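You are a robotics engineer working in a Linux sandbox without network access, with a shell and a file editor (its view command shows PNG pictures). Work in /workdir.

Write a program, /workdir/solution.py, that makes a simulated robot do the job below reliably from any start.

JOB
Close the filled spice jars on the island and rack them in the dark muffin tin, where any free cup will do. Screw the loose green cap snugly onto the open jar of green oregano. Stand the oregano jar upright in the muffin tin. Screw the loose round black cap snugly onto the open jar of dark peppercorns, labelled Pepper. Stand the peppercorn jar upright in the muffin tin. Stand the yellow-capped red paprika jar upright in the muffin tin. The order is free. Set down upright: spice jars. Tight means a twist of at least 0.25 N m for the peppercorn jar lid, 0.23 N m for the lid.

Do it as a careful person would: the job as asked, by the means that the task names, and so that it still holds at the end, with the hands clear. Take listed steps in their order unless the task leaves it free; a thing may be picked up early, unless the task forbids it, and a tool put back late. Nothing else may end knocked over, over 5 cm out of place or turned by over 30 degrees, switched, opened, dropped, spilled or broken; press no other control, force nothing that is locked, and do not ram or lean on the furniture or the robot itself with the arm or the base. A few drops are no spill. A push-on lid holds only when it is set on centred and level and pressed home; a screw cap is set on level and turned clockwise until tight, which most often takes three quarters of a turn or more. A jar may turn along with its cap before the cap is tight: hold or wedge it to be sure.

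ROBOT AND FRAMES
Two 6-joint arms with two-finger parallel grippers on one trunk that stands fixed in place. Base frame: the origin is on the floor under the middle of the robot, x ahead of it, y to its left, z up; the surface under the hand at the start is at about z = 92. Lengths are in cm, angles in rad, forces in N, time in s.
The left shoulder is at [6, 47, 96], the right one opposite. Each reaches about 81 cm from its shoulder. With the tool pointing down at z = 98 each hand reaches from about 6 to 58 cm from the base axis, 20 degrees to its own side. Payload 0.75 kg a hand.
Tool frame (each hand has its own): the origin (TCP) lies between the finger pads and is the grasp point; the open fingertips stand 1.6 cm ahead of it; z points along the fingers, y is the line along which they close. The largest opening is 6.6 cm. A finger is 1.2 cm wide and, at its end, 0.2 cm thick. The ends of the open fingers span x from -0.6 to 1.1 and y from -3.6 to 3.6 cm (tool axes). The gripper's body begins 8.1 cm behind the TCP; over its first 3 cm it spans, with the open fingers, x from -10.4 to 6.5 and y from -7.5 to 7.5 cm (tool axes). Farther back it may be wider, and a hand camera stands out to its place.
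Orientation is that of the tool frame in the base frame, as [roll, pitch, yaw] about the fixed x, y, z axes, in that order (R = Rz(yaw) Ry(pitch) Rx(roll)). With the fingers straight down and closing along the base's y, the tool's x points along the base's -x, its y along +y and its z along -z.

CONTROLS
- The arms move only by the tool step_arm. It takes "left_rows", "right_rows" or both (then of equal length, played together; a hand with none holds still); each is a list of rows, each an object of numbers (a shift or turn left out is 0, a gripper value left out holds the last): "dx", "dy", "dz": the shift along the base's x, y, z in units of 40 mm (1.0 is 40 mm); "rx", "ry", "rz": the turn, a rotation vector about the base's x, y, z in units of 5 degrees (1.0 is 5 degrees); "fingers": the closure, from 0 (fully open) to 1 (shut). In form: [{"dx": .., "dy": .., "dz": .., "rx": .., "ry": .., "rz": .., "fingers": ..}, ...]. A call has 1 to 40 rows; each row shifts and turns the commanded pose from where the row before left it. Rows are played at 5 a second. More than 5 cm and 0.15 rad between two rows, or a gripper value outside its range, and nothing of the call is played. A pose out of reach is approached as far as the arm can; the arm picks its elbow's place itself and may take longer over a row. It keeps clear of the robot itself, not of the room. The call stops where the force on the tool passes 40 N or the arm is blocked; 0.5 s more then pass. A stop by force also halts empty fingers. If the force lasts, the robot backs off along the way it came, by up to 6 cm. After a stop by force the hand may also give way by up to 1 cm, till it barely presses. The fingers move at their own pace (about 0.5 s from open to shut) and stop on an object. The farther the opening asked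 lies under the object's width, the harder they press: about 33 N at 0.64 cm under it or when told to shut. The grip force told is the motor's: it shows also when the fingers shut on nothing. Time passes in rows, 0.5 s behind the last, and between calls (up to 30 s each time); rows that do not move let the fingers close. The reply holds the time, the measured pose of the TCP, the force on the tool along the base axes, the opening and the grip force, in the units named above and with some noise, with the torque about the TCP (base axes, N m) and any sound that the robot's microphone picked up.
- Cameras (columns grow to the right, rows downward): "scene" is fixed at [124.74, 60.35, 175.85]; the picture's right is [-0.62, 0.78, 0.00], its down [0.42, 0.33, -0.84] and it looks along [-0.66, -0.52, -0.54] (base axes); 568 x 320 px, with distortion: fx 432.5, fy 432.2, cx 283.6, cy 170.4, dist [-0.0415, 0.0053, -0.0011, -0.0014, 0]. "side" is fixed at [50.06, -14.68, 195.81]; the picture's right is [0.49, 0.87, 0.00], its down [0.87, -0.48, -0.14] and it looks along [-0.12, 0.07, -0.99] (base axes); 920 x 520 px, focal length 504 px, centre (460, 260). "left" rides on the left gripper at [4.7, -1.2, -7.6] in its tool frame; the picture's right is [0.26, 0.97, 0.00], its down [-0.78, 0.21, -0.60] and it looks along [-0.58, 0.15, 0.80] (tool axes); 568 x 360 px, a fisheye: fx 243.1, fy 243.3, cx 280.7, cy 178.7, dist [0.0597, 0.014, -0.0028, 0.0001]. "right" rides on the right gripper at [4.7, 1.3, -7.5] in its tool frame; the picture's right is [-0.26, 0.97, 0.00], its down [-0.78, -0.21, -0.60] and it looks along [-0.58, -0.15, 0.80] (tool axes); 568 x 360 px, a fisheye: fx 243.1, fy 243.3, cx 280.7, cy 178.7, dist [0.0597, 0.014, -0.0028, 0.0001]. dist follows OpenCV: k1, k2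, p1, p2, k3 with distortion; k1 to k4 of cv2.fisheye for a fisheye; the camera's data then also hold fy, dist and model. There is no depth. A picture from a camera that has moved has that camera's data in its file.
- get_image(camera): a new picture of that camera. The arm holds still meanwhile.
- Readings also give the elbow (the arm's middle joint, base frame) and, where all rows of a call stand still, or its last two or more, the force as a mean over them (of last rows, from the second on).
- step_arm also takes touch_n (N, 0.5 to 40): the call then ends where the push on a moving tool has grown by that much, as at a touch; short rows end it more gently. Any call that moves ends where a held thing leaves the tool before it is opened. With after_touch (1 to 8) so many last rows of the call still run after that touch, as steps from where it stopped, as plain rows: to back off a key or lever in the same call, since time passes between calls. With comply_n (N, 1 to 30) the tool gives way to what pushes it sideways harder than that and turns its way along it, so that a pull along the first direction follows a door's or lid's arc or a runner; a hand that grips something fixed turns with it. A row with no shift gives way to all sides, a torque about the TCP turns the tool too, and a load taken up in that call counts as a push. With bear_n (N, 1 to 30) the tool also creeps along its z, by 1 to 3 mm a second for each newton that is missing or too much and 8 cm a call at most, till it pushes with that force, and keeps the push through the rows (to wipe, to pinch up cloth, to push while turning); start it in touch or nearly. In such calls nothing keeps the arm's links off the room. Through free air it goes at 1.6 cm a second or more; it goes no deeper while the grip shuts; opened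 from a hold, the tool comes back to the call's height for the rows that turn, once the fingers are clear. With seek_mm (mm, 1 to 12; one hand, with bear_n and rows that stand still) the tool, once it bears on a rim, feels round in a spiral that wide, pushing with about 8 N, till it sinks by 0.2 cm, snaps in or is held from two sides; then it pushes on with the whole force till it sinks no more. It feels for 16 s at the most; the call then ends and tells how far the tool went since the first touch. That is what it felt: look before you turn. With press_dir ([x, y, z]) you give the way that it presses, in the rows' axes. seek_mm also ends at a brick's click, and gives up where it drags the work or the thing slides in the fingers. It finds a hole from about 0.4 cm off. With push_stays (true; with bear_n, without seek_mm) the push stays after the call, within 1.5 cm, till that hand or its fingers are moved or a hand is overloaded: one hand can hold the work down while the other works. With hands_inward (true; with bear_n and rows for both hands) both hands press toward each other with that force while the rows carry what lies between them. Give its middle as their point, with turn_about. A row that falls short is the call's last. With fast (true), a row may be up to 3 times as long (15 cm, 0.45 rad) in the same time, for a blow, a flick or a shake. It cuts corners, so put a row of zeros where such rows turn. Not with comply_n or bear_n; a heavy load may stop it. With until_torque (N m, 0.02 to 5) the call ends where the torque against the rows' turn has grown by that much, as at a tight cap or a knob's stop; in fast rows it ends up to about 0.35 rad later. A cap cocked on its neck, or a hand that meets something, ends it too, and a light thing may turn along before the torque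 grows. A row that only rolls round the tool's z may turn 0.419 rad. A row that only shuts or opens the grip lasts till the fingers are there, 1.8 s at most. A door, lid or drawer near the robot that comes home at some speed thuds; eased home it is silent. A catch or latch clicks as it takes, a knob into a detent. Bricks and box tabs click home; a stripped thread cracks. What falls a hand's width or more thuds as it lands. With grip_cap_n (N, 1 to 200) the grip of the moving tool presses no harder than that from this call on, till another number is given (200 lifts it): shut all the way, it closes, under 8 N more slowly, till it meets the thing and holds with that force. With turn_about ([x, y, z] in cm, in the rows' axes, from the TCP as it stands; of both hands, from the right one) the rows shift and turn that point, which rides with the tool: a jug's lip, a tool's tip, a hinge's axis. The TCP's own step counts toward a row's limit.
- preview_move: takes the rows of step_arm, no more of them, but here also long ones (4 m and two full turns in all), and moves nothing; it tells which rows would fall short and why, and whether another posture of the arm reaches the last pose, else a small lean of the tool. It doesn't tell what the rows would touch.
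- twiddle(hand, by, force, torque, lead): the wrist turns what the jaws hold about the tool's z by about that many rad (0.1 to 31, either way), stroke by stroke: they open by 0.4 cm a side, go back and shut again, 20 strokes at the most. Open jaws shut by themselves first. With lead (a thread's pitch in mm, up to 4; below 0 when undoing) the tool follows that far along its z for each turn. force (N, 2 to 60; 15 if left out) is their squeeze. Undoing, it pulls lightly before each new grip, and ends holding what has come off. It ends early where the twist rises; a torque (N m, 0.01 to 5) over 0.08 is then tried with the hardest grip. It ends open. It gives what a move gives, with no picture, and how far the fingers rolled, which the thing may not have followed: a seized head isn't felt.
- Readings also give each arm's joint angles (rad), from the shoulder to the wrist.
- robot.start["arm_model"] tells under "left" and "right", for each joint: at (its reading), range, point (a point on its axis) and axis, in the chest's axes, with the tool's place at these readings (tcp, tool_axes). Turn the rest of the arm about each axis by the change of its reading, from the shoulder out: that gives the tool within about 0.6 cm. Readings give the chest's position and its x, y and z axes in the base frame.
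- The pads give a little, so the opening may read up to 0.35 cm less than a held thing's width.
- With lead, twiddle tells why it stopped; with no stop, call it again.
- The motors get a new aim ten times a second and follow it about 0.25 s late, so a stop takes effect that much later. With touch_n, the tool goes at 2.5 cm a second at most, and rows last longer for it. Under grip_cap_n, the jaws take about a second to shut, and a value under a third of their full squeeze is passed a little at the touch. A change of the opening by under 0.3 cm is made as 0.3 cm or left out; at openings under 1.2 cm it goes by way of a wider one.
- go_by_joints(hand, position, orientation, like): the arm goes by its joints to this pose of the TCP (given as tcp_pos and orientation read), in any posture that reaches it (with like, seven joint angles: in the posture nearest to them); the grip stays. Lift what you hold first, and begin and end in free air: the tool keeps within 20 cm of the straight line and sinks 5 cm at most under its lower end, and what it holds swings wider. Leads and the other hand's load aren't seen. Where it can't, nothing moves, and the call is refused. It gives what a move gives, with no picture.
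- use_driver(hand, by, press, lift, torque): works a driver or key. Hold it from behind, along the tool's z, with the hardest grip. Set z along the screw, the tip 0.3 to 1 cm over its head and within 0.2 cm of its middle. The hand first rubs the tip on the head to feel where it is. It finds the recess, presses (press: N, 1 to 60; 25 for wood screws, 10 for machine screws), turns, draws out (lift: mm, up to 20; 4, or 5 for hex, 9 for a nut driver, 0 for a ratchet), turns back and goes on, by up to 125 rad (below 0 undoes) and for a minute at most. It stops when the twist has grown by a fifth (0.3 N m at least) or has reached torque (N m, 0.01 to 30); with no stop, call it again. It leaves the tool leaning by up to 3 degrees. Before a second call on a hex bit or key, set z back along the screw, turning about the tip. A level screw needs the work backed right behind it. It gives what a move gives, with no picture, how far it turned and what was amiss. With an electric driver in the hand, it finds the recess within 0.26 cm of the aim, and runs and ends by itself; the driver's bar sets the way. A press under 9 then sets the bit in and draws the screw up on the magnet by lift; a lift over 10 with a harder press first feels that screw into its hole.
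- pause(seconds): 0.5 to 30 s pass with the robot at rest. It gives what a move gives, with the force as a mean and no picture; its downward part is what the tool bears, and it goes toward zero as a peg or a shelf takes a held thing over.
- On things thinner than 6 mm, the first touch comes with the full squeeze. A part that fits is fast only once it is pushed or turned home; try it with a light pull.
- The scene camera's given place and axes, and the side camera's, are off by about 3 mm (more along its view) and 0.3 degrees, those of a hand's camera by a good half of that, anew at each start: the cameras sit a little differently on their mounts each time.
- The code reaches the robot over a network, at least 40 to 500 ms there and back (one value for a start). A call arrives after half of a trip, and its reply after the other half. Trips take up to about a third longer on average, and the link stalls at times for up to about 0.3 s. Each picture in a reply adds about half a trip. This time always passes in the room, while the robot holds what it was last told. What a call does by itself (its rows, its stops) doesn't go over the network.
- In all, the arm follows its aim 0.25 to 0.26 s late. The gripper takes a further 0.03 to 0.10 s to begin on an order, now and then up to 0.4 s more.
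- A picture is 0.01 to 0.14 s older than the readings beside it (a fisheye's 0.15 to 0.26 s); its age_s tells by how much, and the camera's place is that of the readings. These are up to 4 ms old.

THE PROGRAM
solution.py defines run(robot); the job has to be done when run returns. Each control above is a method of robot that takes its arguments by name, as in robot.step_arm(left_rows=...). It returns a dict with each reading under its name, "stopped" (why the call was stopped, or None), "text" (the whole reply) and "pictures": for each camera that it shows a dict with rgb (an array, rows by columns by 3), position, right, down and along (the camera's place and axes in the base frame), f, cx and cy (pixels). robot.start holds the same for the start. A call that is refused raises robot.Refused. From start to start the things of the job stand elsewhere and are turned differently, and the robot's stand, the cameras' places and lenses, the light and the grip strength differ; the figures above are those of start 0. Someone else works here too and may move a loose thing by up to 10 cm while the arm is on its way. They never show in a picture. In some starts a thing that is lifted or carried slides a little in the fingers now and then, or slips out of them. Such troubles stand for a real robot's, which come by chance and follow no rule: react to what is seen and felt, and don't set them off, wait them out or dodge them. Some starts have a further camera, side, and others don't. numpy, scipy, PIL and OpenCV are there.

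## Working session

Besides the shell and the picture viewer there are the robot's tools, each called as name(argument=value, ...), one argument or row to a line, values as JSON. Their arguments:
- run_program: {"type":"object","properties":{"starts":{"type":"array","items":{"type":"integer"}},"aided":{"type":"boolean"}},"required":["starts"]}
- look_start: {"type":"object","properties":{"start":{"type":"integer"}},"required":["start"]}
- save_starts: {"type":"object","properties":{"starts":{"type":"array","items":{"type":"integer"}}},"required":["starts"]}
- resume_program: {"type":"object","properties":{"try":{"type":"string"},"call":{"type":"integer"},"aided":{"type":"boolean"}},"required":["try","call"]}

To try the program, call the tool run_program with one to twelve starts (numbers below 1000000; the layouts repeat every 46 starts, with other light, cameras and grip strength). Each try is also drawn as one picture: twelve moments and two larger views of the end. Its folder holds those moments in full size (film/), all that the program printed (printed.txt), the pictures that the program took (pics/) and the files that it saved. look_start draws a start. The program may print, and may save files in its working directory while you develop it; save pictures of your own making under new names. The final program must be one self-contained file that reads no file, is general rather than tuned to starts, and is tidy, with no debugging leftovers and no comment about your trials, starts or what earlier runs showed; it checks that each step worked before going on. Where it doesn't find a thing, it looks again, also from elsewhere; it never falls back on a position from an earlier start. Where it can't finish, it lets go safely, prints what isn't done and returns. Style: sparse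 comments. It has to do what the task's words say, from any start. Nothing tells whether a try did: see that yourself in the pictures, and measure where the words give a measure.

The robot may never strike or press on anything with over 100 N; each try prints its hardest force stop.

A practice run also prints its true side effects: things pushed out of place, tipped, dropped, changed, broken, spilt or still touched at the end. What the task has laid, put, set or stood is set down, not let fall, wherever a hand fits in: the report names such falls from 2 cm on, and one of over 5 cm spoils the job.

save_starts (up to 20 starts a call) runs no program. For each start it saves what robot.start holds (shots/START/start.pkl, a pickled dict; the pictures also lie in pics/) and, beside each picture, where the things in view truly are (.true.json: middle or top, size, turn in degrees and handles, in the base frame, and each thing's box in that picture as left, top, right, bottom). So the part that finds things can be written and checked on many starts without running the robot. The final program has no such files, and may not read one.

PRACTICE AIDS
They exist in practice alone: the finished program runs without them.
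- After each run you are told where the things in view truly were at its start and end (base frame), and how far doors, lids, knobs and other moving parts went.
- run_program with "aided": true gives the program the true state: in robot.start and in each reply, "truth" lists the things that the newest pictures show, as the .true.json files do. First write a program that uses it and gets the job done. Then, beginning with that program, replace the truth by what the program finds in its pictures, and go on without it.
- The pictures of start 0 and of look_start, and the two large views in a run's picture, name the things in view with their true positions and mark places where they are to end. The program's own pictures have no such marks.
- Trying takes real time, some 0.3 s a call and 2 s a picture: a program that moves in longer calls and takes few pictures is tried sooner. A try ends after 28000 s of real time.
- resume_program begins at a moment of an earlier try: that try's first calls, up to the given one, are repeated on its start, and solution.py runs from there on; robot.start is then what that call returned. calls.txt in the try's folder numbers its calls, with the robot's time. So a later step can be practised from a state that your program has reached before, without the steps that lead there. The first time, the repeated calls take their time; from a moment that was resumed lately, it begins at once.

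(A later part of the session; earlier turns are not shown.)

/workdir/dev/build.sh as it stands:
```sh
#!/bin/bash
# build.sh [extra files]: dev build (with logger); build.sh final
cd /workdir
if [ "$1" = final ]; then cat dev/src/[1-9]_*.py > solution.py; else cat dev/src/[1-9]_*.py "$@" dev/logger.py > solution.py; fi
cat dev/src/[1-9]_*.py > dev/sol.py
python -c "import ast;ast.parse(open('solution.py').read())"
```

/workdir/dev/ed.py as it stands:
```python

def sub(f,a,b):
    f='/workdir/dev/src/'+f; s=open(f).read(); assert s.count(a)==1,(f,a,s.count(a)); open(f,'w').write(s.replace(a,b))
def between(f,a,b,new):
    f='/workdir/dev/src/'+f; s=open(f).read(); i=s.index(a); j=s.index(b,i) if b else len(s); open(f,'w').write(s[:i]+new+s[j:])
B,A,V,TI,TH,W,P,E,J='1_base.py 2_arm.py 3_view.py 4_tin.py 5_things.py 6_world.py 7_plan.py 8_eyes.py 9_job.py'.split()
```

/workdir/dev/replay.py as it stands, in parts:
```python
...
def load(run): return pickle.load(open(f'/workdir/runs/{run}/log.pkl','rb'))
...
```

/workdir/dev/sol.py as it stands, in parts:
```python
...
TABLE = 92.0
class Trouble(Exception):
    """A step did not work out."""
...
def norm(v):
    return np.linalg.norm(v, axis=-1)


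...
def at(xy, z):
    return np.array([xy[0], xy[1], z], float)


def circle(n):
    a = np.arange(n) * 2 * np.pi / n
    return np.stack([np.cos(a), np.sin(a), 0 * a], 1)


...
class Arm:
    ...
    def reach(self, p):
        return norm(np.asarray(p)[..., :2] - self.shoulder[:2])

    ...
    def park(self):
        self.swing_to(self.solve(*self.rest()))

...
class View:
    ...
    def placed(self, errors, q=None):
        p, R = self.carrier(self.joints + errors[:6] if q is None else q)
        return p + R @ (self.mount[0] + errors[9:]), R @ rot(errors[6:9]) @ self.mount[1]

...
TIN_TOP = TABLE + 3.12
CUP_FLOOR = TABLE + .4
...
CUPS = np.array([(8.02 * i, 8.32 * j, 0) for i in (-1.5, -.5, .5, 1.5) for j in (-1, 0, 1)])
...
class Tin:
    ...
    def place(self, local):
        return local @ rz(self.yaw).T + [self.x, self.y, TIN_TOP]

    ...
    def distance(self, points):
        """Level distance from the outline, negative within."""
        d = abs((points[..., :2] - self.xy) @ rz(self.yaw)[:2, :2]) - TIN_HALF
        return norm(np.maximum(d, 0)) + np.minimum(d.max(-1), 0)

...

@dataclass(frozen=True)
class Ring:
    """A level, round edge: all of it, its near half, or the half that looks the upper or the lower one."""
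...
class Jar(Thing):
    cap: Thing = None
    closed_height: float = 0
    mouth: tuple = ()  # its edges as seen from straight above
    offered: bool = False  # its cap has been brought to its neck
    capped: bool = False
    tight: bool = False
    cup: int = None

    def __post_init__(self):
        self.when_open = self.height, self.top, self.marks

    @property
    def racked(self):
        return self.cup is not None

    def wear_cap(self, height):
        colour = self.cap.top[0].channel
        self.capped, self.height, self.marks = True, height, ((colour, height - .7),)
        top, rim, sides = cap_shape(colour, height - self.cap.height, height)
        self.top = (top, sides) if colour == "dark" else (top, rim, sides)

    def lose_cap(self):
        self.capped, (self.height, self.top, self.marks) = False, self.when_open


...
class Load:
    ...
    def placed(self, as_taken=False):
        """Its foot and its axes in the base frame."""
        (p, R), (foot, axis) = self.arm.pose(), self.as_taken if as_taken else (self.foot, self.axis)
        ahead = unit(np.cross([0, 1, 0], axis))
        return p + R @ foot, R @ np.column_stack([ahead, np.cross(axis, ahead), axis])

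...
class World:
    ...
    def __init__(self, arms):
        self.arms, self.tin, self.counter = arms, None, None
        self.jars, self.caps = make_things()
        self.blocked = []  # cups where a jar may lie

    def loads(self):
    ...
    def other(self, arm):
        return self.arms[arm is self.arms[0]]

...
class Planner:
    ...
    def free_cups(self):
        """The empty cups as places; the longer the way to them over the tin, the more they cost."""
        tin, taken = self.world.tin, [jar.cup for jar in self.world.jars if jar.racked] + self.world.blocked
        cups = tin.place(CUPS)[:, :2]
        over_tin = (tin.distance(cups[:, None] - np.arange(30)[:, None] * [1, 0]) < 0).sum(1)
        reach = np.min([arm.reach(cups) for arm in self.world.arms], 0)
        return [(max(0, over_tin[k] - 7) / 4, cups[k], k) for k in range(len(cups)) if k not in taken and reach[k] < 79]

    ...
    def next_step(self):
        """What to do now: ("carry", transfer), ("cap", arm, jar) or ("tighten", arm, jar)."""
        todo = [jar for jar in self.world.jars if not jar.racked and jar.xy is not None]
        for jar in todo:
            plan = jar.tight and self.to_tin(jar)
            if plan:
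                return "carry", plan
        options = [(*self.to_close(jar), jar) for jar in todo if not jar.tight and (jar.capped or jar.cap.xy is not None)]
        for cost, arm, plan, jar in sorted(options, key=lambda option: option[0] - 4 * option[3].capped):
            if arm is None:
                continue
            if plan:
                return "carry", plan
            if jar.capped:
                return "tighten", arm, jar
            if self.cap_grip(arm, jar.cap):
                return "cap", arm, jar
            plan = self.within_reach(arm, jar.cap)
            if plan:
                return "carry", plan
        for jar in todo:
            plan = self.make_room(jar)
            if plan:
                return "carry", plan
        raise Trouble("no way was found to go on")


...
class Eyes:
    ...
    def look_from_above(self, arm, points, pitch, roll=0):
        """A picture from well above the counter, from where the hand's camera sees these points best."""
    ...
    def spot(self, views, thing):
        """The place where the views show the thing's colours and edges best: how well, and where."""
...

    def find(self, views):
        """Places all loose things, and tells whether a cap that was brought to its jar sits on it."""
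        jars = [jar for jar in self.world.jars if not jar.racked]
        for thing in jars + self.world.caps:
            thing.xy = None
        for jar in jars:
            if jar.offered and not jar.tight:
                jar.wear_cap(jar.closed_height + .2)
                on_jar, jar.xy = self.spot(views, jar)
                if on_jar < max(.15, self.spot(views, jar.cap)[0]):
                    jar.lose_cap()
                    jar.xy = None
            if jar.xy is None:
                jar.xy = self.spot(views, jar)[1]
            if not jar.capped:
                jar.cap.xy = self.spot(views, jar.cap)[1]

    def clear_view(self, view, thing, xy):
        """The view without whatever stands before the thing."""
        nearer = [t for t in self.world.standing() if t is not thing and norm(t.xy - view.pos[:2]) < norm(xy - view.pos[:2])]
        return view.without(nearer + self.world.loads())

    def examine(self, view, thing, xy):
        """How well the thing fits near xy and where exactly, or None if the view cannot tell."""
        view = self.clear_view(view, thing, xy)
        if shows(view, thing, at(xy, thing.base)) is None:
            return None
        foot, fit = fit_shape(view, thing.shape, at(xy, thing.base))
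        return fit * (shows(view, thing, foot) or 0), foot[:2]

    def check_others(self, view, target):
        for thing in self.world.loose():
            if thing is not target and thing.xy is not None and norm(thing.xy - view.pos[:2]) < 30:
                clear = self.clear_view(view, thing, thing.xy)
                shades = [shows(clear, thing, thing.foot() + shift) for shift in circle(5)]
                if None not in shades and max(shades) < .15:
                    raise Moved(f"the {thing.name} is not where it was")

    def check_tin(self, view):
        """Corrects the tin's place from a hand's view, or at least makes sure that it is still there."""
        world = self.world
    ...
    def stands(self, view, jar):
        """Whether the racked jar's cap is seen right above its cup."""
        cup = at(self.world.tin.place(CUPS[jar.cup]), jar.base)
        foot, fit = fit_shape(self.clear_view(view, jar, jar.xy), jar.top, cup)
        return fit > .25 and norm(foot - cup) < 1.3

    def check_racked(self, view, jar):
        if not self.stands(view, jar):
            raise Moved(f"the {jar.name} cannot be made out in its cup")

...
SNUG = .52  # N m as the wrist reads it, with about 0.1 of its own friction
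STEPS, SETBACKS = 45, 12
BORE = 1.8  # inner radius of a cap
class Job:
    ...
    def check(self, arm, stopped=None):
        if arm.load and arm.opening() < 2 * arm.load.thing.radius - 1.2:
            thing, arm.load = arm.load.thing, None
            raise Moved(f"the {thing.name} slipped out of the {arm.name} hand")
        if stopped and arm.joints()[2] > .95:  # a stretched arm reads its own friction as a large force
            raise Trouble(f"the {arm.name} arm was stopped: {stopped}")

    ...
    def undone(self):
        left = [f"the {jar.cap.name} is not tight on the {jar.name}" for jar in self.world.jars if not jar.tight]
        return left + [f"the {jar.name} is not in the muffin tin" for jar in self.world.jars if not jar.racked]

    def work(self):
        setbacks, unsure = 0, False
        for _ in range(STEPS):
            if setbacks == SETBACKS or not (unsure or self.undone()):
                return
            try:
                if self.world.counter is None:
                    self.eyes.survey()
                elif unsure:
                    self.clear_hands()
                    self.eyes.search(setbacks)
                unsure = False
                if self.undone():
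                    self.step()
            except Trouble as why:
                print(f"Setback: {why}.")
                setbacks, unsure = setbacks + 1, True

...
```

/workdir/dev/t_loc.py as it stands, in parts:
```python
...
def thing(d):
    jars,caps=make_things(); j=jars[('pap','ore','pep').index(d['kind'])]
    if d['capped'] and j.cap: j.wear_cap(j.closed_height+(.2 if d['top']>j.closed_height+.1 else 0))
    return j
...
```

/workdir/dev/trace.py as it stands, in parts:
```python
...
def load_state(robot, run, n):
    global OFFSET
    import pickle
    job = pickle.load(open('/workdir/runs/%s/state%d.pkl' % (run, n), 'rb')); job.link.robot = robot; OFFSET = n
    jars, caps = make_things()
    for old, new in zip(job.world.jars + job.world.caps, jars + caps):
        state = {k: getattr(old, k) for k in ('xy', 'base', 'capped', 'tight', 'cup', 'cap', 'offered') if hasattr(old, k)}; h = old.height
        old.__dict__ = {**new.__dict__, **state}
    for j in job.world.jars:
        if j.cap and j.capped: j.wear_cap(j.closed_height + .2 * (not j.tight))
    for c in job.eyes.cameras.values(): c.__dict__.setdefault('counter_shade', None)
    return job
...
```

```bash
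cd /workdir; rm -rf dev/src_v3; cp -r dev/src dev/src_v3; cat > /tmp/e.py <<'EOF'
import sys; sys.path.insert(0,'/workdir/dev')
from ed import *
sub(TH,"""    cup: int = None

""","""    cup: int = None
    confirmed: bool = False  # it has been seen standing in its cup

""")
sub(W,"""        self.blocked = []  # cups where a jar may lie
""","")
sub(P,"[jar.cup for jar in self.world.jars if jar.racked] + self.world.blocked","[jar.cup for jar in self.world.jars]")
sub(P,'''        raise Trouble("no way was found to go on")''','''        raise Stuck("no way was found to go on")''')
sub(P,'''@dataclass(frozen=True)
class Grip:''','''class Stuck(Trouble):
    """Nothing that remains to be done can be planned."""


@dataclass(frozen=True)
class Grip:''')
between(E,"    def find(self, views):","    def clear_view",'''    def find(self, views):
        """Places all things that are not known to be racked."""
        world = self.world
        last = {jar: jar.xy for jar in world.jars if not jar.confirmed}
        for jar in last:
            jar.xy, jar.base, jar.cup = None, TABLE, None
        for cap in world.caps:
            cap.xy = None
        for jar, xy in last.items():
            if jar.tight and xy is not None and world.tin.distance(xy) < 2:
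                self.find_in_tin(views, jar, xy)
            else:
                self.find_on_counter(views, jar)

    def find_on_counter(self, views, jar):
        """Places the jar and its cap, and tells whether a cap that was brought to it sits on it."""
        if jar.offered and not jar.tight:
            jar.wear_cap(jar.closed_height + .2)
            on_jar, jar.xy = self.spot(views, jar)
            if on_jar < max(.15, self.spot(views, jar.cap)[0]):
                jar.lose_cap()
                jar.xy = None
        if jar.xy is None:
            jar.xy = self.spot(views, jar)[1]
        if not jar.capped:
            jar.cap.xy = self.spot(views, jar.cap)[1]

    def find_in_tin(self, views, jar, xy):
        """Looks for the jar in the cups near xy, then on the counter. If it is not seen, the nearest cup is kept clear."""
        world = self.world
        places, taken = world.tin.place(CUPS)[:, :2], [other.cup for other in world.jars]
        cups = [int(k) for k in np.argsort(norm(places - xy)) if k not in taken][:4]
        arm = min(world.arms, key=lambda arm: arm.reach(xy))
        close = [self.look_from_above(arm, at(xy, TIN_TOP + 5) + 6 * circle(6), pitch) for pitch in (45, 70)]
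        arm.park()
        for cup in cups:
            jar.xy, jar.base, jar.cup = places[cup], CUP_FLOOR, cup
            jar.confirmed = any(self.stands(view, jar) for view in close)
            if jar.confirmed:
                return
        jar.xy, jar.base, jar.cup = None, TABLE, None
        score, jar.xy = self.spot(views + close, jar)
        if score < .2:
            jar.xy, jar.base, jar.cup = places[cups[0]], CUP_FLOOR, cups[0]

''')
sub(E,'''        if not self.stands(view, jar):
            raise''','''        jar.confirmed = self.stands(view, jar)
        if not jar.confirmed:
            raise''')
sub(J,'''            thing, arm.load = arm.load.thing, None
''','''            thing = arm.load.thing
            thing.xy, arm.load = arm.load.placed()[0][:2], None
''')
sub(J,'''f"the {jar.name} is not in the muffin tin" for jar in self.world.jars if not jar.racked]''','''f"the {jar.name} is not seen standing in the tin" for jar in self.world.jars if not jar.confirmed]''')
sub(J,"if setbacks == SETBACKS or","if setbacks >= SETBACKS or")
sub(J,"setbacks, unsure = setbacks + 1, True","setbacks, unsure = setbacks + (3 if isinstance(why, Stuck) else 1), True")
sub(J,"STEPS, SETBACKS = 45, 12","STEPS, SETBACKS = 50, 15")
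EOF
python /tmp/e.py; sed -i "s/'cap', 'offered')/'cap', 'offered', 'confirmed')/" dev/trace.py; dev/build.sh dev/trace.py; grep -n "blocked" dev/src/* dev/t_dry.py
```

```text
(no output)
```

run_program(
  starts=[2,7,9,10,11,13,14,15,16,17,18,19],
  aided=true,
)

```text
start 2: the program ran to its end; ended at 683 s after 420 calls; force stops 0; side effects: peppercorn jar is still touched; picture: runs/025_start2/film.png
truly, at the start (base frame, cm): spice jar middle [39.5, 25.3, 97.0], turned -154.0 degrees; muffin tin middle [71.7, 14.6, 93.6], turned -97.0 degrees; peppercorn jar middle [48.3, 9.0, 98.1], turned 76.0 degrees; spice jar middle [37.3, -12.3, 97.0], turned -70.0 degrees; lid middle [40.0, 17.1, 92.9], turned -90.0 degrees; peppercorn jar lid middle [40.0, 3.1, 93.1], turned -90.0 degrees; lid middle [37.3, -12.3, 101.4], turned -70.0 degrees; grill dial middle [65.7, -36.3, 97.3], turned to 0.0 degrees (shut 0.0, open 230.0)
truly, at the end (base frame, cm): spice jar middle [65.0, 27.4, 97.4], turned 138.0 degrees; muffin tin middle [71.7, 14.6, 93.6], turned -97.0 degrees; peppercorn jar middle [46.7, 14.1, 98.1], turned 71.0 degrees; spice jar middle [73.1, 26.4, 97.4], turned -31.0 degrees; peppercorn jar lid middle [40.0, 3.1, 93.1], turned -90.0 degrees; lid middle [65.0, 27.4, 101.8], turned -19.0 degrees; lid middle [73.1, 26.4, 101.8], turned -31.0 degrees; left island drawer middle [51.4, 36.0, 77.6], slid to 0.0 (shut 0.0, open 37.0); middle island drawer middle [51.4, -18.0, 77.6], slid to 0.0 (shut 0.0, open 37.0)
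truly, parts that move: grill dial turns from 0 (shut) to 230 (open) degrees: 0 at the start, 0 to 0 on the way, 0 at the end; left island drawer slides from 0 (shut) to 370 (open) mm: 0 at the start, 0 to 0 on the way, 0 at the end; middle island drawer slides from 0 (shut) to 370 (open) mm: 0 at the start, 0 to 0 on the way, 0 at the end
#50 papL36=10 #126 Clore ~0.5 #147 Clore S #177 oreL60>38,22 #203 Tlore    #247 step_arm right hand out of reach, approached as far as the arm can: row 4 (row 4: th
#247 oreL60=11 ~2.3 #275 oreL60=11 #330 pepL60>42,16 !#352 Setback: the peppercorn jar does not go down.
!#356 Setback: the peppercorn jar does not go down.
!#360 Setback: the peppercorn jar does not go down.
!#364 Setback: the peppercorn jar does not go down.
!#368 Setback: the peppercorn jar does not go down.
!#372 Setback: the peppercorn jar does not go down.
!#376 Setback: the peppercorn jar does not go down.
!#380 Setback: the peppercorn jar does not go down.
!#384 Setback: the peppercorn jar does not go down.
!#388 Setback: the peppercorn jar does not go down.
!#392 Setback: the peppercorn jar does not go down.
!#396 Setback: the peppercorn jar does not go down.
!#400 Setback: the peppercorn jar does not go down.
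!#404 Setback: the peppercorn jar does not go down.
!#408 Setback: the peppercorn jar does not go down.
!#412 While letting go: the peppercorn jar does not go down.
!#416 While letting go: the peppercorn jar does not go down.
!#420 While letting go: the peppercorn jar does not go down.
Not done: the black cap is not tight on the peppercorn jar; the peppercorn jar is not seen standing in the tin.
calls 421 pictures 122 cpu 36

start 7: the program ran to its end; ended at 1472 s after 790 calls; force stops 0; side effects: none; picture: runs/025_start7/film.png
truly, at the start (base frame, cm): spice jar middle [46.3, 17.7, 97.0], turned -46.0 degrees; muffin tin middle [71.5, 16.0, 93.6], turned -96.0 degrees; peppercorn jar middle [51.2, 10.5, 98.1], turned 73.0 degrees; spice jar middle [33.7, -9.9, 97.0], turned 54.0 degrees; lid middle [40.0, 17.6, 92.9], turned -90.0 degrees; peppercorn jar lid middle [40.0, 3.6, 93.1], turned -90.0 degrees; lid middle [33.7, -9.9, 101.4], turned 54.0 degrees; grill dial middle [65.7, -36.3, 97.3], turned to 0.0 degrees (shut 0.0, open 230.0)
truly, at the end (base frame, cm): spice jar middle [62.1, 4.9, 97.4], turned -163.0 degrees; muffin tin middle [71.5, 16.0, 93.6], turned -96.0 degrees; peppercorn jar middle [64.5, 28.8, 98.5], turned -53.0 degrees; spice jar middle [63.6, 20.7, 97.4], turned 93.0 degrees
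truly, parts that move: grill dial turns from 0 (shut) to 230 (open) degrees: 0 at the start, 0 to 0 on the way, 0 at the end; left island drawer slides from 0 (shut) to 370 (open) mm: 0 at the start, 0 to 0 on the way, 0 at the end; middle island drawer slides from 0 (shut) to 370 (open) mm: 0 at the start, 0 to 0 on the way, 0 at the end
#50 papL48=8 #118 pepR26>36,10    #162 step_arm right hand out of reach, approached as far as the arm can: row 1 (row 1: th
#162 greL54>38,20    #187 step_arm right hand out of reach, approached as far as the arm can: row 2 (row 2: jo
#187 Clore !#204 Setback: the green cap has shifted in the fingers.
#252 Clpep !#255 Setback: the black cap is not where it was.
#275 Clore !#292 Setback: the green cap has shifted in the fingers.
#336 Clpep !#339 Setback: the black cap is not where it was.
#359 Clore S #387 oreL48>36,-14 #433 Trore #483 oreL36=2 #548 blaR66>48,-12 #581 blaR78>36,2 #613 Clpep S #648 Tlpep #698 pepL48=11 !#757 Setback: the peppercorn jar cannot be made out in its cup.
All three jars are closed and racked.
calls 791 pictures 226 cpu 61

start 9: the program ran to its end; ended at 782 s after 546 calls; force stops 0; side effects: none; picture: runs/025_start9/film.png
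truly, at the start (base frame, cm): spice jar middle [42.4, 11.1, 97.0], turned -142.0 degrees; muffin tin middle [62.0, -5.3, 93.6], turned -90.0 degrees; peppercorn jar middle [44.1, -6.1, 98.1], turned -168.0 degrees; spice jar middle [36.1, -26.3, 97.0], turned 50.0 degrees; lid middle [36.1, -26.3, 101.4], turned 50.0 degrees; peppercorn jar lid middle [35.0, -13.3, 93.1], turned -90.0 degrees; lid middle [35.0, 0.7, 92.9], turned -90.0 degrees; left island drawer middle [46.4, 21.0, 77.6], slid to 0.0 (shut 0.0, open 37.0)
truly, at the end (base frame, cm): spice jar middle [53.6, 6.7, 97.4], turned 74.0 degrees; muffin tin middle [61.9, -5.3, 93.6], turned -90.0 degrees; peppercorn jar middle [53.6, -1.4, 98.5], turned 146.0 degrees; spice jar middle [53.8, -17.4, 97.4], turned 48.0 degrees; grill dial middle [60.7, -51.3, 97.3], turned to 0.0 degrees (shut 0.0, open 230.0)
truly, parts that move: left island drawer slides from 0 (shut) to 370 (open) mm: 0 at the start, 0 to 0 on the way, 0 at the end; grill dial turns from 0 (shut) to 230 (open) degrees: 0 at the start, 0 to 0 on the way, 0 at the end; middle island drawer slides from 0 (shut) to 370 (open) mm: 0 at the start, 0 to 0 on the way, 0 at the end
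#50 papR60=2 ~0.4 #100 oreL60>40,14 ~0.4 #128 Clore s !#159 Setback: the green cap has shifted in the fingers.
#203 Clore S #234 Tlore #303 oreL26=11 #351 pepR60>42,-16 #383 Crpep S #412 Trpep #459 pepR48=8 !#468 Setback: the peppercorn jar is not where it was.
#488 pepR48=8 All three jars are closed and racked.
calls 547 pictures 141 cpu 40

start 10: the program ran to its end; ended at 831 s after 543 calls; force stops 0; side effects: none; picture: runs/025_start10/film.png
truly, at the start (base frame, cm): spice jar middle [47.5, 3.5, 97.0], turned -48.0 degrees; muffin tin middle [67.0, -5.4, 93.6], turned -90.0 degrees; peppercorn jar middle [37.8, -20.8, 98.1], turned 124.0 degrees; spice jar middle [54.0, -32.2, 97.0], turned 52.0 degrees; peppercorn jar lid middle [40.0, -13.4, 93.1], turned -90.0 degrees; lid middle [54.0, -32.2, 101.4], turned 52.0 degrees; lid middle [40.0, 0.6, 92.9], turned -90.0 degrees
truly, at the end (base frame, cm): spice jar middle [58.7, 6.8, 97.4], turned -119.0 degrees; muffin tin middle [67.0, -5.4, 93.6], turned -90.0 degrees; peppercorn jar middle [58.7, -1.4, 98.5], turned 42.0 degrees; spice jar middle [58.5, -17.5, 97.4], turned 77.0 degrees; grill dial middle [65.7, -51.3, 97.3], turned to 0.0 degrees (shut 0.0, open 230.0)
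truly, parts that move: grill dial turns from 0 (shut) to 230 (open) degrees: 0 at the start, 0 to 0 on the way, 0 at the end; left island drawer slides from 0 (shut) to 370 (open) mm: 0 at the start, 0 to 0 on the way, 0 at the end; middle island drawer slides from 0 (shut) to 370 (open) mm: 0 at the start, 0 to 0 on the way, 0 at the end
#50 papR60=2 ~2.7 #79 papR60=2 #126 Crpep S #157 Trpep #208 pepR36=8 #268 oreL60>38,12 ~1.8 #298 oreR48>36,10 #325 greL78>44,18 #365 Clore ~0.5 #387 Clore s S #426 Tlore    #491 step_arm right hand out of reach, approached as far as the arm can: row 7 (row 7: th
#491 oreL36=11 All three jars are closed and racked.
calls 544 pictures 143 cpu 38

start 11: the program ran to its end; ended at 698 s after 419 calls; force stops 0; side effects: none; picture: runs/025_start11/film.png
truly, at the start (base frame, cm): spice jar middle [44.2, 19.8, 97.0], turned -142.0 degrees; muffin tin middle [62.5, 1.6, 93.6], turned 90.0 degrees; peppercorn jar middle [42.4, 2.9, 98.1], turned 118.0 degrees; spice jar middle [45.8, -26.8, 97.0], turned 169.0 degrees; peppercorn jar lid middle [35.0, -3.2, 93.1], turned -90.0 degrees; lid middle [35.0, 10.8, 92.9], turned -90.0 degrees; lid middle [45.8, -26.8, 101.4], turned 169.0 degrees; left island drawer middle [46.4, 11.0, 77.6], slid to 0.0 (shut 0.0, open 37.0)
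truly, at the end (base frame, cm): spice jar middle [54.1, 13.7, 97.4], turned 129.0 degrees; muffin tin middle [62.5, 1.6, 93.6], turned 90.0 degrees; peppercorn jar middle [54.2, -10.4, 98.6], turned 38.0 degrees; spice jar middle [54.2, -2.5, 97.4], turned 180.0 degrees; grill dial middle [60.7, -61.3, 97.3], turned to 0.0 degrees (shut 0.0, open 230.0)
truly, parts that move: left island drawer slides from 0 (shut) to 370 (open) mm: 0 at the start, 0 to 0 on the way, 0 at the end; grill dial turns from 0 (shut) to 230 (open) degrees: 0 at the start, 0 to 0 on the way, 0 at the end
#50 papR48=5 #107 Clore S #134 oreL60>36,20 #162 Tlore #206 oreL60=11 #256 pepR60>38,-12 ~0.4 #292 Crpep S #327 Trpep #369 pepR60=2 All three jars are closed and racked.
calls 420 pictures 114 cpu 36

start 13: the program ran to its end; ended at 843 s after 502 calls; force stops 0; side effects: none; picture: runs/025_start13/film.png
truly, at the start (base frame, cm): spice jar middle [29.6, 17.8, 97.0], turned 123.0 degrees; muffin tin middle [61.3, 12.8, 93.6], turned 85.0 degrees; peppercorn jar middle [32.7, 3.5, 98.1], turned 23.0 degrees; spice jar middle [32.0, -13.9, 97.0], turned 155.0 degrees; lid middle [28.8, 11.0, 92.9], turned -90.0 degrees; peppercorn jar lid middle [28.8, -3.0, 93.1], turned -90.0 degrees; lid middle [32.0, -13.9, 101.4], turned 155.0 degrees; grill dial middle [60.7, -51.3, 97.3], turned to 0.0 degrees (shut 0.0, open 230.0); left island drawer middle [46.4, 21.0, 77.6], slid to 0.0 (shut 0.0, open 37.0); middle island drawer middle [46.4, -33.0, 77.6], slid to 0.0 (shut 0.0, open 37.0)
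truly, at the end (base frame, cm): spice jar middle [52.7, 9.6, 97.4], turned 27.0 degrees; muffin tin middle [61.3, 12.8, 93.6], turned 85.0 degrees; peppercorn jar middle [52.0, 1.5, 98.5], turned -78.0 degrees; spice jar middle [53.9, 25.4, 97.4], turned -163.0 degrees; grill dial middle [60.7, -51.3, 97.3], turned to 0.0 degrees (shut 0.0, open 230.0); lid middle [53.9, 25.4, 101.8], turned -163.0 degrees
truly, parts that move: grill dial turns from 0 (shut) to 230 (open) degrees: 0 at the start, 0 to 0 on the way, 0 at the end; left island drawer slides from 0 (shut) to 370 (open) mm: 0 at the start, 0 to 0 on the way, 0 at the end; middle island drawer slides from 0 (shut) to 370 (open) mm: 0 at the start, 0 to 0 on the way, 0 at the end
#50 papL48=11 #120 pepR60>34,-12 #150 Crpep S #179 Trpep !#182 Setback: the peppercorn jar is not where it was.
#205 Trpep !#208 Setback: the peppercorn jar is not where it was.
#225 Clore S #254 Tlore #307 oreL60=5 !#360 Setback: no way was found to go on.
#382 Trpep #423 pepR36=2 !#475 Setback: the peppercorn jar cannot be made out in its cup.
All three jars are closed and racked.
calls 503 pictures 146 cpu 33

start 14: the program ran to its end; ended at 809 s after 483 calls; force stops 0; side effects: none; picture: runs/025_start14/film.png
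truly, at the start (base frame, cm): spice jar middle [44.0, 24.3, 97.0], turned 59.0 degrees; muffin tin middle [67.1, 21.7, 93.6], turned 95.0 degrees; peppercorn jar middle [33.6, -1.6, 98.1], turned -128.0 degrees; spice jar middle [39.1, -13.5, 97.0], turned 95.0 degrees; lid middle [35.0, 21.8, 92.9], turned -90.0 degrees; peppercorn jar lid middle [35.0, 7.8, 93.1], turned -90.0 degrees; lid middle [39.1, -13.5, 101.4], turned 95.0 degrees; grill dial middle [60.7, -31.3, 97.3], turned to 0.0 degrees (shut 0.0, open 230.0)
truly, at the end (base frame, cm): spice jar middle [60.0, 9.0, 97.4], turned -54.0 degrees; muffin tin middle [67.2, 21.6, 93.6], turned 96.0 degrees; peppercorn jar middle [59.3, 16.8, 98.6], turned 179.0 degrees; spice jar middle [57.9, 32.7, 97.4], turned -143.0 degrees; lid middle [57.9, 32.7, 101.8], turned -143.0 degrees; right island drawer middle [46.4, -67.0, 77.6], slid to 0.0 (shut 0.0, open 37.0)
truly, parts that move: grill dial turns from 0 (shut) to 230 (open) degrees: 0 at the start, 0 to 0 on the way, 0 at the end; right island drawer slides from 0 (shut) to 370 (open) mm: 0 at the start, 0 to 0 on the way, 0 at the end; left island drawer slides from 0 (shut) to 370 (open) mm: 0 at the start, 0 to 0 on the way, 0 at the end; middle island drawer slides from 0 (shut) to 370 (open) mm: 0 at the start, 0 to 0 on the way, 0 at the end
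#50 papR36>44,-2 #80 papL36=11 #149 Clore S #178 oreL60>34,24 #206 Tlore #263 oreL48=2 #316 pepL60>34,16 #356 Clpep S #385 Tlpep #430 pepL60=5 All three jars are closed and racked.
calls 484 pictures 132 cpu 36

start 15: the program ran to its end; ended at 700 s after 485 calls; force stops 0; side effects: none; picture: runs/025_start15/film.png
truly, at the start (base frame, cm): spice jar middle [40.8, 10.3, 97.0], turned 54.0 degrees; muffin tin middle [66.2, 16.2, 93.6], turned 90.0 degrees; peppercorn jar middle [46.5, -5.8, 98.1], turned -164.0 degrees; spice jar middle [44.1, -14.5, 97.0], turned 149.0 degrees; lid middle [44.1, -14.5, 101.4], turned 149.0 degrees; lid middle [35.0, 17.7, 92.9], turned -90.0 degrees; peppercorn jar lid middle [35.0, 3.7, 93.1], turned -90.0 degrees; middle island drawer middle [46.4, -23.0, 77.6], slid to 0.0 (shut 0.0, open 37.0)
truly, at the end (base frame, cm): spice jar middle [58.0, 12.1, 97.4], turned -47.0 degrees; muffin tin middle [66.3, 16.1, 93.6], turned 90.0 degrees; peppercorn jar middle [57.9, 4.1, 98.5], turned 115.0 degrees; spice jar middle [58.0, 28.1, 97.4], turned -157.0 degrees; grill dial middle [60.7, -41.3, 97.3], turned to 0.0 degrees (shut 0.0, open 230.0); lid middle [58.0, 28.1, 101.8], turned -157.0 degrees
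truly, parts that move: middle island drawer slides from 0 (shut) to 370 (open) mm: 0 at the start, 0 to 0 on the way, 0 at the end; grill dial turns from 0 (shut) to 230 (open) degrees: 0 at the start, 0 to 0 on the way, 0 at the end; left island drawer slides from 0 (shut) to 370 (open) mm: 0 at the start, 0 to 0 on the way, 0 at the end
#50 papR60>36,-6 #77 papL60=11 #139 Clore S #171 oreL60>32,16 #200 Tlore #268 oreL60=5 #321 pepL48>38,12 #352 Clpep S #381 Tlpep #429 pepR26=2    #436 step_arm right hand out of reach, approached as far as the arm can: row 1 (row 1: th
All three jars are closed and racked.
calls 486 pictures 125 cpu 41

start 16: the program ran to its end; ended at 789 s after 583 calls; force stops 2, the hardest at 40 N; side effects: none; picture: runs/025_start16/film.png
truly, at the start (base frame, cm): spice jar middle [39.2, 14.5, 97.0], turned -38.0 degrees; muffin tin middle [62.0, -2.9, 93.6], turned -90.0 degrees; peppercorn jar middle [36.2, -20.7, 98.1], turned -148.0 degrees; spice jar middle [44.9, -24.6, 97.0], turned 176.0 degrees; lid middle [35.0, 3.1, 92.9], turned -90.0 degrees; peppercorn jar lid middle [35.0, -10.9, 93.1], turned -90.0 degrees; lid middle [44.9, -24.6, 101.4], turned 176.0 degrees; left island drawer middle [46.4, 1.0, 77.6], slid to 0.0 (shut 0.0, open 37.0)
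truly, at the end (base frame, cm): spice jar middle [53.7, 9.0, 97.4], turned -143.0 degrees; muffin tin middle [62.0, -2.9, 93.6], turned -90.0 degrees; peppercorn jar middle [53.7, 1.1, 98.5], turned 155.0 degrees; spice jar middle [53.5, -15.0, 97.4], turned 105.0 degrees; grill dial middle [60.7, -71.3, 97.3], turned to 0.0 degrees (shut 0.0, open 230.0); middle island drawer middle [46.4, -53.0, 77.6], slid to 0.0 (shut 0.0, open 37.0)
truly, parts that move: left island drawer slides from 0 (shut) to 370 (open) mm: 0 at the start, 0 to 0 on the way, 0 at the end; grill dial turns from 0 (shut) to 230 (open) degrees: 0 at the start, 0 to 0 on the way, 0 at the end; middle island drawer slides from 0 (shut) to 370 (open) mm: 0 at the start, 0 to 0 on the way, 0 at the end
#50 papR75=2 ~0.4 ~1.5 #110 Clore S #139 Tlore    #177 step_arm stopped in row 1 (left hand): the force on the tool passed its limit at 40 
!#180 Setback: the left hand missed the green cap.
#210 Crpep S #241 Trpep    #284 step_arm left hand out of reach, approached as far as the arm can: row 4 (row 4: the
#284 pepR36=8    #324 step_arm right hand out of reach, approached as far as the arm can: row 4 (row 4: th
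   #326 step_arm right hand out of reach, approached as far as the arm can: row 1 (row 1: th
   #328 step_arm right hand out of reach, approached as far as the arm can: row 1 (row 1: th
   #332 step_arm right hand out of reach, approached as far as the arm can: row 1 (row 1: th
   #333 step_arm right hand out of reach, approached as far as the arm can: row 1 (row 1: th
   #334 step_arm right hand out of reach, approached as far as the arm can: row 1 (row 1: th
   #335 step_arm right hand out of reach, approached as far as the arm can: row 1 (row 1: th
   #336 step_arm right hand out of reach, approached as far as the arm can: row 1 (row 1: th
   #338 step_arm right hand out of reach, approached as far as the arm can: row 1 (row 1: th
   #340 step_arm right hand out of reach, approached as far as the arm can: row 1 (row 1: th
   #341 step_arm right hand out of reach, approached as far as the arm can: row 2 (row 2: th
!#342 Setback: the peppercorn jar does not go down.
   #343 step_arm stopped in row 7 (left hand): the force on the tool passed its limit at 40 
!#343 Setback: the left arm was stopped: stopped in row 7 (left hand): the force on the tool passed its limit at 40 N (the readings are from after the stop) (hand on the other arm); the commanded pose is now the measured one.
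#392 pepL48=8 #443 oreL60>42,16 ~2.3 #466 Tlore #532 oreL60=11 All three jars are closed and racked.
calls 584 pictures 156 cpu 37

start 17: the program ran to its end; ended at 740 s after 476 calls; force stops 0; side effects: none; picture: runs/025_start17/film.png
truly, at the start (base frame, cm): spice jar middle [48.3, 31.1, 97.0], turned 156.0 degrees; muffin tin middle [69.0, 16.2, 93.6], turned 90.0 degrees; peppercorn jar middle [38.3, 13.4, 98.1], turned 95.0 degrees; spice jar middle [46.7, -16.6, 97.0], turned -124.0 degrees; lid middle [39.8, 21.0, 92.9], turned -90.0 degrees; peppercorn jar lid middle [39.8, 7.0, 93.1], turned -90.0 degrees; grill dial middle [60.7, -41.3, 97.3], turned to 0.0 degrees (shut 0.0, open 230.0); lid middle [46.7, -16.6, 101.4], turned -124.0 degrees; left island drawer middle [46.4, 31.0, 77.6], slid to 0.0 (shut 0.0, open 37.0)
truly, at the end (base frame, cm): spice jar middle [61.0, 28.1, 97.4], turned 51.0 degrees; muffin tin middle [69.3, 16.1, 93.6], turned 89.0 degrees; peppercorn jar middle [61.0, 20.2, 98.5], turned 27.0 degrees; spice jar middle [61.0, 12.3, 97.4], turned -99.0 degrees; grill dial middle [60.7, -41.3, 97.3], turned to 0.0 degrees (shut 0.0, open 230.0)
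truly, parts that move: grill dial turns from 0 (shut) to 230 (open) degrees: 0 at the start, 0 to 0 on the way, 0 at the end; left island drawer slides from 0 (shut) to 370 (open) mm: 0 at the start, 0 to 0 on the way, 0 at the end; middle island drawer slides from 0 (shut) to 370 (open) mm: 0 at the start, 0 to 0 on the way, 0 at the end
#50 papL26=5    #108 step_arm left hand out of reach, approached as far as the arm can: row 3 (row 3: the
#116 Clpep !#133 Setback: the black cap has shifted in the fingers.
~0.5 #176 Clpep s s S #227 Tlpep #267 pepL60=8 #315 Clore S #346 oreL60>42,20 #378 Tlore #426 oreL60=11 All three jars are closed and racked.
calls 477 pictures 127 cpu 33

start 18: the program ran to its end; ended at 625 s after 467 calls; force stops 0; side effects: none; picture: runs/025_start18/film.png
truly, at the start (base frame, cm): spice jar middle [36.3, 50.3, 97.0], turned -33.0 degrees; muffin tin middle [65.7, 39.1, 93.6], turned 179.0 degrees; peppercorn jar middle [38.3, 34.6, 98.1], turned 76.0 degrees; spice jar middle [45.3, 13.4, 97.0], turned -115.0 degrees; peppercorn jar lid middle [35.0, 27.4, 93.1], turned -90.0 degrees; lid middle [35.0, 41.4, 92.9], turned -90.0 degrees; lid middle [45.3, 13.4, 101.4], turned -115.0 degrees; grill dial middle [60.7, -31.3, 97.3], turned to 0.0 degrees (shut 0.0, open 230.0)
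truly, at the end (base frame, cm): spice jar middle [69.9, 47.4, 97.4], turned -144.0 degrees; muffin tin middle [65.7, 39.1, 93.6], turned 178.0 degrees; peppercorn jar middle [54.0, 47.7, 98.6], turned -2.0 degrees; spice jar middle [53.5, 31.2, 97.4], turned -93.0 degrees; peppercorn jar lid middle [54.0, 47.7, 104.0], turned 24.0 degrees; lid middle [53.5, 31.2, 101.8], turned -93.0 degrees; lid middle [69.9, 47.4, 101.8], turned 132.0 degrees
truly, parts that move: grill dial turns from 0 (shut) to 230 (open) degrees: 0 at the start, 0 to 0 on the way, 0 at the end; right island drawer slides from 0 (shut) to 370 (open) mm: 0 at the start, 0 to 0 on the way, 0 at the end; left island drawer slides from 0 (shut) to 370 (open) mm: 0 at the start, 0 to 0 on the way, 0 at the end; middle island drawer slides from 0 (shut) to 370 (open) mm: 0 at the start, 0 to 0 on the way, 0 at the end
#50 papL60=11 #102 Clore S #131 oreL60>32,20 #173 Tlore #231 oreL60=3 #302 Clpep S #330 pepL60>32,24 #363 Tlpep #407 pepL60=9 All three jars are closed and racked.
calls 468 pictures 131 cpu 34

start 19: the program ran to its end; ended at 670 s after 437 calls; force stops 0; side effects: none; picture: runs/025_start19/film.png
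truly, at the start (base frame, cm): spice jar middle [36.6, 14.5, 97.0], turned 136.0 degrees; muffin tin middle [63.8, -6.2, 93.6], turned 175.0 degrees; peppercorn jar middle [37.4, -0.6, 98.1], turned -21.0 degrees; spice jar middle [30.4, -19.2, 97.0], turned -10.0 degrees; lid middle [30.4, -19.2, 101.4], turned -10.0 degrees; lid middle [28.8, 11.0, 92.9], turned -90.0 degrees; peppercorn jar lid middle [28.8, -3.0, 93.1], turned -90.0 degrees; left island drawer middle [46.4, 21.0, 77.6], slid to 0.0 (shut 0.0, open 37.0)
truly, at the end (base frame, cm): spice jar middle [52.6, 3.2, 97.4], turned 60.0 degrees; muffin tin middle [63.8, -6.2, 93.6], turned 174.0 degrees; peppercorn jar middle [51.0, -13.4, 98.6], turned -162.0 degrees; spice jar middle [51.9, -5.1, 97.4], turned -16.0 degrees; grill dial middle [60.7, -51.3, 97.3], turned to 0.0 degrees (shut 0.0, open 230.0)
truly, parts that move: left island drawer slides from 0 (shut) to 370 (open) mm: 0 at the start, 0 to 0 on the way, 0 at the end; grill dial turns from 0 (shut) to 230 (open) degrees: 0 at the start, 0 to 0 on the way, 0 at the end; middle island drawer slides from 0 (shut) to 370 (open) mm: 0 at the start, 0 to 0 on the way, 0 at the end
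#50 papR60=10 #104 Clore S #132 oreL60>32,20 #159 Tlore #200 oreL48=9 #257 pepR60>36,-10 #285 Crpep S #313 Trpep !#316 Setback: the peppercorn jar is not where it was.
#339 Trpep #389 pepR60=11 All three jars are closed and racked.
calls 438 pictures 120 cpu 28
```

```bash
cd /workdir; awk -F'[# ]' '$2>=330 && $2<=366' runs/025_start2/details.txt | cut -c1-170; cat dev/t_show.py; cat dev/t_pics.py; sed -n 1,60p dev/replay.py
```

```text
#333 loc pep d22 shift 0.39 err [-0.81  0.33]
#336 loc pep d16 shift 0.02 err [-0.81  0.35]
#339 loc pep d13 shift 0.10 err [-0.73  0.3 ]
#342 grasp pep 4.55
#345 load pep moved 0.00 fit 0.10 foot [47.5  9.3 93.6] t0 err [-0.8  0.3 -0.1] t1 o4.55
#347 load pep moved 0.00 fit 0.10 foot [44.1 13.7 94.2] t0 err [-1.1  0.6  2.1] t1 o4.55
#349 load pep moved 0.00 fit 0.10 foot [41.9 16.  94.3] t0 err [-1.2  0.5  2.2] t0 o4.55
#352 load pep moved 0.00 fit 0.10 foot [42.2 15.9 94.1] t1 err [-1.2  0.6  2. ] t0 o4.55
#356 load pep moved 0.00 fit 0.10 foot [42.4 15.8 94.1] t0 err [-1.1  0.5  2.1] t0 o4.51
#360 load pep moved 0.00 fit 0.10 foot [42.6 15.5 94. ] t1 err [-1.2  0.5  2.1] t0 o4.51
#364 load pep moved 0.00 fit 0.10 foot [42.9 15.4 94.1] t1 err [-1.1  0.5  2. ] t0 o4.51
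# t_show.py run arm from to [names]: readings per call
import sys; sys.path.insert(0,'/workdir/dev')
from events import *
run,a,i0,i1=sys.argv[1],sys.argv[2],int(sys.argv[3]),int(sys.argv[4]); keys=sys.argv[5:]
L=pickle.load(open(f'/workdir/runs/{run}/log.pkl','rb')); TR=tracks(L)
for i in range(i0,min(i1+1,len(L))):
    n,k,r=L[i]
    if 'left_tcp_pos' not in r: print(i,n,k); continue
    rows=k.get(a+'_rows',[])
    print(i,n[:4],len(rows),{x:y for x,y in k.items() if 'rows' not in x} or '','t%.1f'%r['clock'],np.array(r[a+'_tcp_pos']),'F',np.array(r.get(a+'_mean force',r[a+'_ft_force'])).round(0),'o%.2f g%.0f'%(r[a+'_opening'],r[a+'_gripper_force']),*['%s %s t%s'%(key[:6],np.array(t['centre']),t.get('tilt')) for key,t in TR[i].items() if any(key.startswith(x) for x in keys)])
# t_pics.py run:call ... -> sheet of raw pictures
from t_fit import *
ims=[]; cache={}
cols=int(sys.argv[1])
for a in sys.argv[2:]:
    run,i=a.split(':'); L=cache.setdefault(run,None) or load(run); cache[run]=L
    p=list(L[int(i)][2]['pictures'].values())[0]; im=cv2.resize(p['rgb'][:,:,::-1],(568,360)).copy()
    cv2.putText(im,a[4:],(5,14),0,.5,(0,0,255),1); ims.append(im)
sheet(ims,cols)
import sys; sys.path.insert(0,'/workdir/dev')
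from sol import *; import pickle, glob, os, time
np.set_printoptions(precision=2,suppress=True,linewidth=170)
def load(run): return pickle.load(open(f'/workdir/runs/{run}/log.pkl','rb'))
def truth_of(tr):
    o={}; jars=sorted([t for t in tr if t['name']=='spice jar'],key=lambda t:t['centre'][1])
    for t in tr:
        n=t['name']
        if n=='muffin tin': o['tin']=t
        elif n=='peppercorn jar': o['pep']=t
        elif n=='peppercorn jar lid': o['bla']=t
        elif n=='lid': o['gre' if t['centre'][2]<96 else 'yel']=t
    if len(jars)==2: o['pap'],o['ore']=jars
    return o
def views_of(L,cal=None,upto=None):
    class R_: start=L[0][2]
    link=Link(R_); arms={n:Arm(link,n) for n in ('left','right')}; out={}
    cams={n:Camera(n,arms.get(n)) for n in L[0][2]['pictures']}
    for n,e in (cal or {}).items():
        cams[n].errors=e
        if n in arms: arms[n].zero=e[:6]
    for i,(n,k,r) in enumerate(L[:upto]):
        if 'left_tcp_pos' in r: link.last=r
        if i==0: continue
        for c,p in r['pictures'].items():
            v=View(p,cams[c]); v.rgb=p['rgb']; v.name=c; v.state=link.last; v.truth=r.get('truth')
            for a in arms.values():
                if a is not v.camera.arm: v.hide_arm(a)
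            out[i]=v
    return arms,cams,out
def calibrated(run,n=12):
    L=load(run); f=f'/workdir/runs/{run}/cal.pkl'
    if not os.path.exists(f):
        arms,cams,V=views_of(L); H=list(V.values())[:n]; tin,_=search_tin([v for v in H if not v.camera.arm])
        M=[(v,match_tin(v,tin,turn_to_tin(v,tin) if v.camera.arm else v.R)) for v in H]; tin,e=calibrate([m for m in M if m[1]],tin)
        [v.recalibrate() for v in H]
        M=[(v,match_tin(v,tin,v.R)) for v in H]; tin,e=calibrate([m for m in M if m[1]],tin); print(run,np.array(e))
        pickle.dump(({n:c.errors for n,c in cams.items()},(tin.x,tin.y,tin.yaw)),open(f,'wb'))
    cal,t=pickle.load(open(f,'rb'))
    return (L,Tin(*t))+views_of(L,cal)
def resumed(run,base,n):
    """log of a resumed run, with the base run's calibration"""
    L=load(base)[:n+1]+load(run)[1:]; cal,t=pickle.load(open(f'/workdir/runs/{base}/cal.pkl','rb'))
    return (L,Tin(*t))+views_of(L,cal)
```

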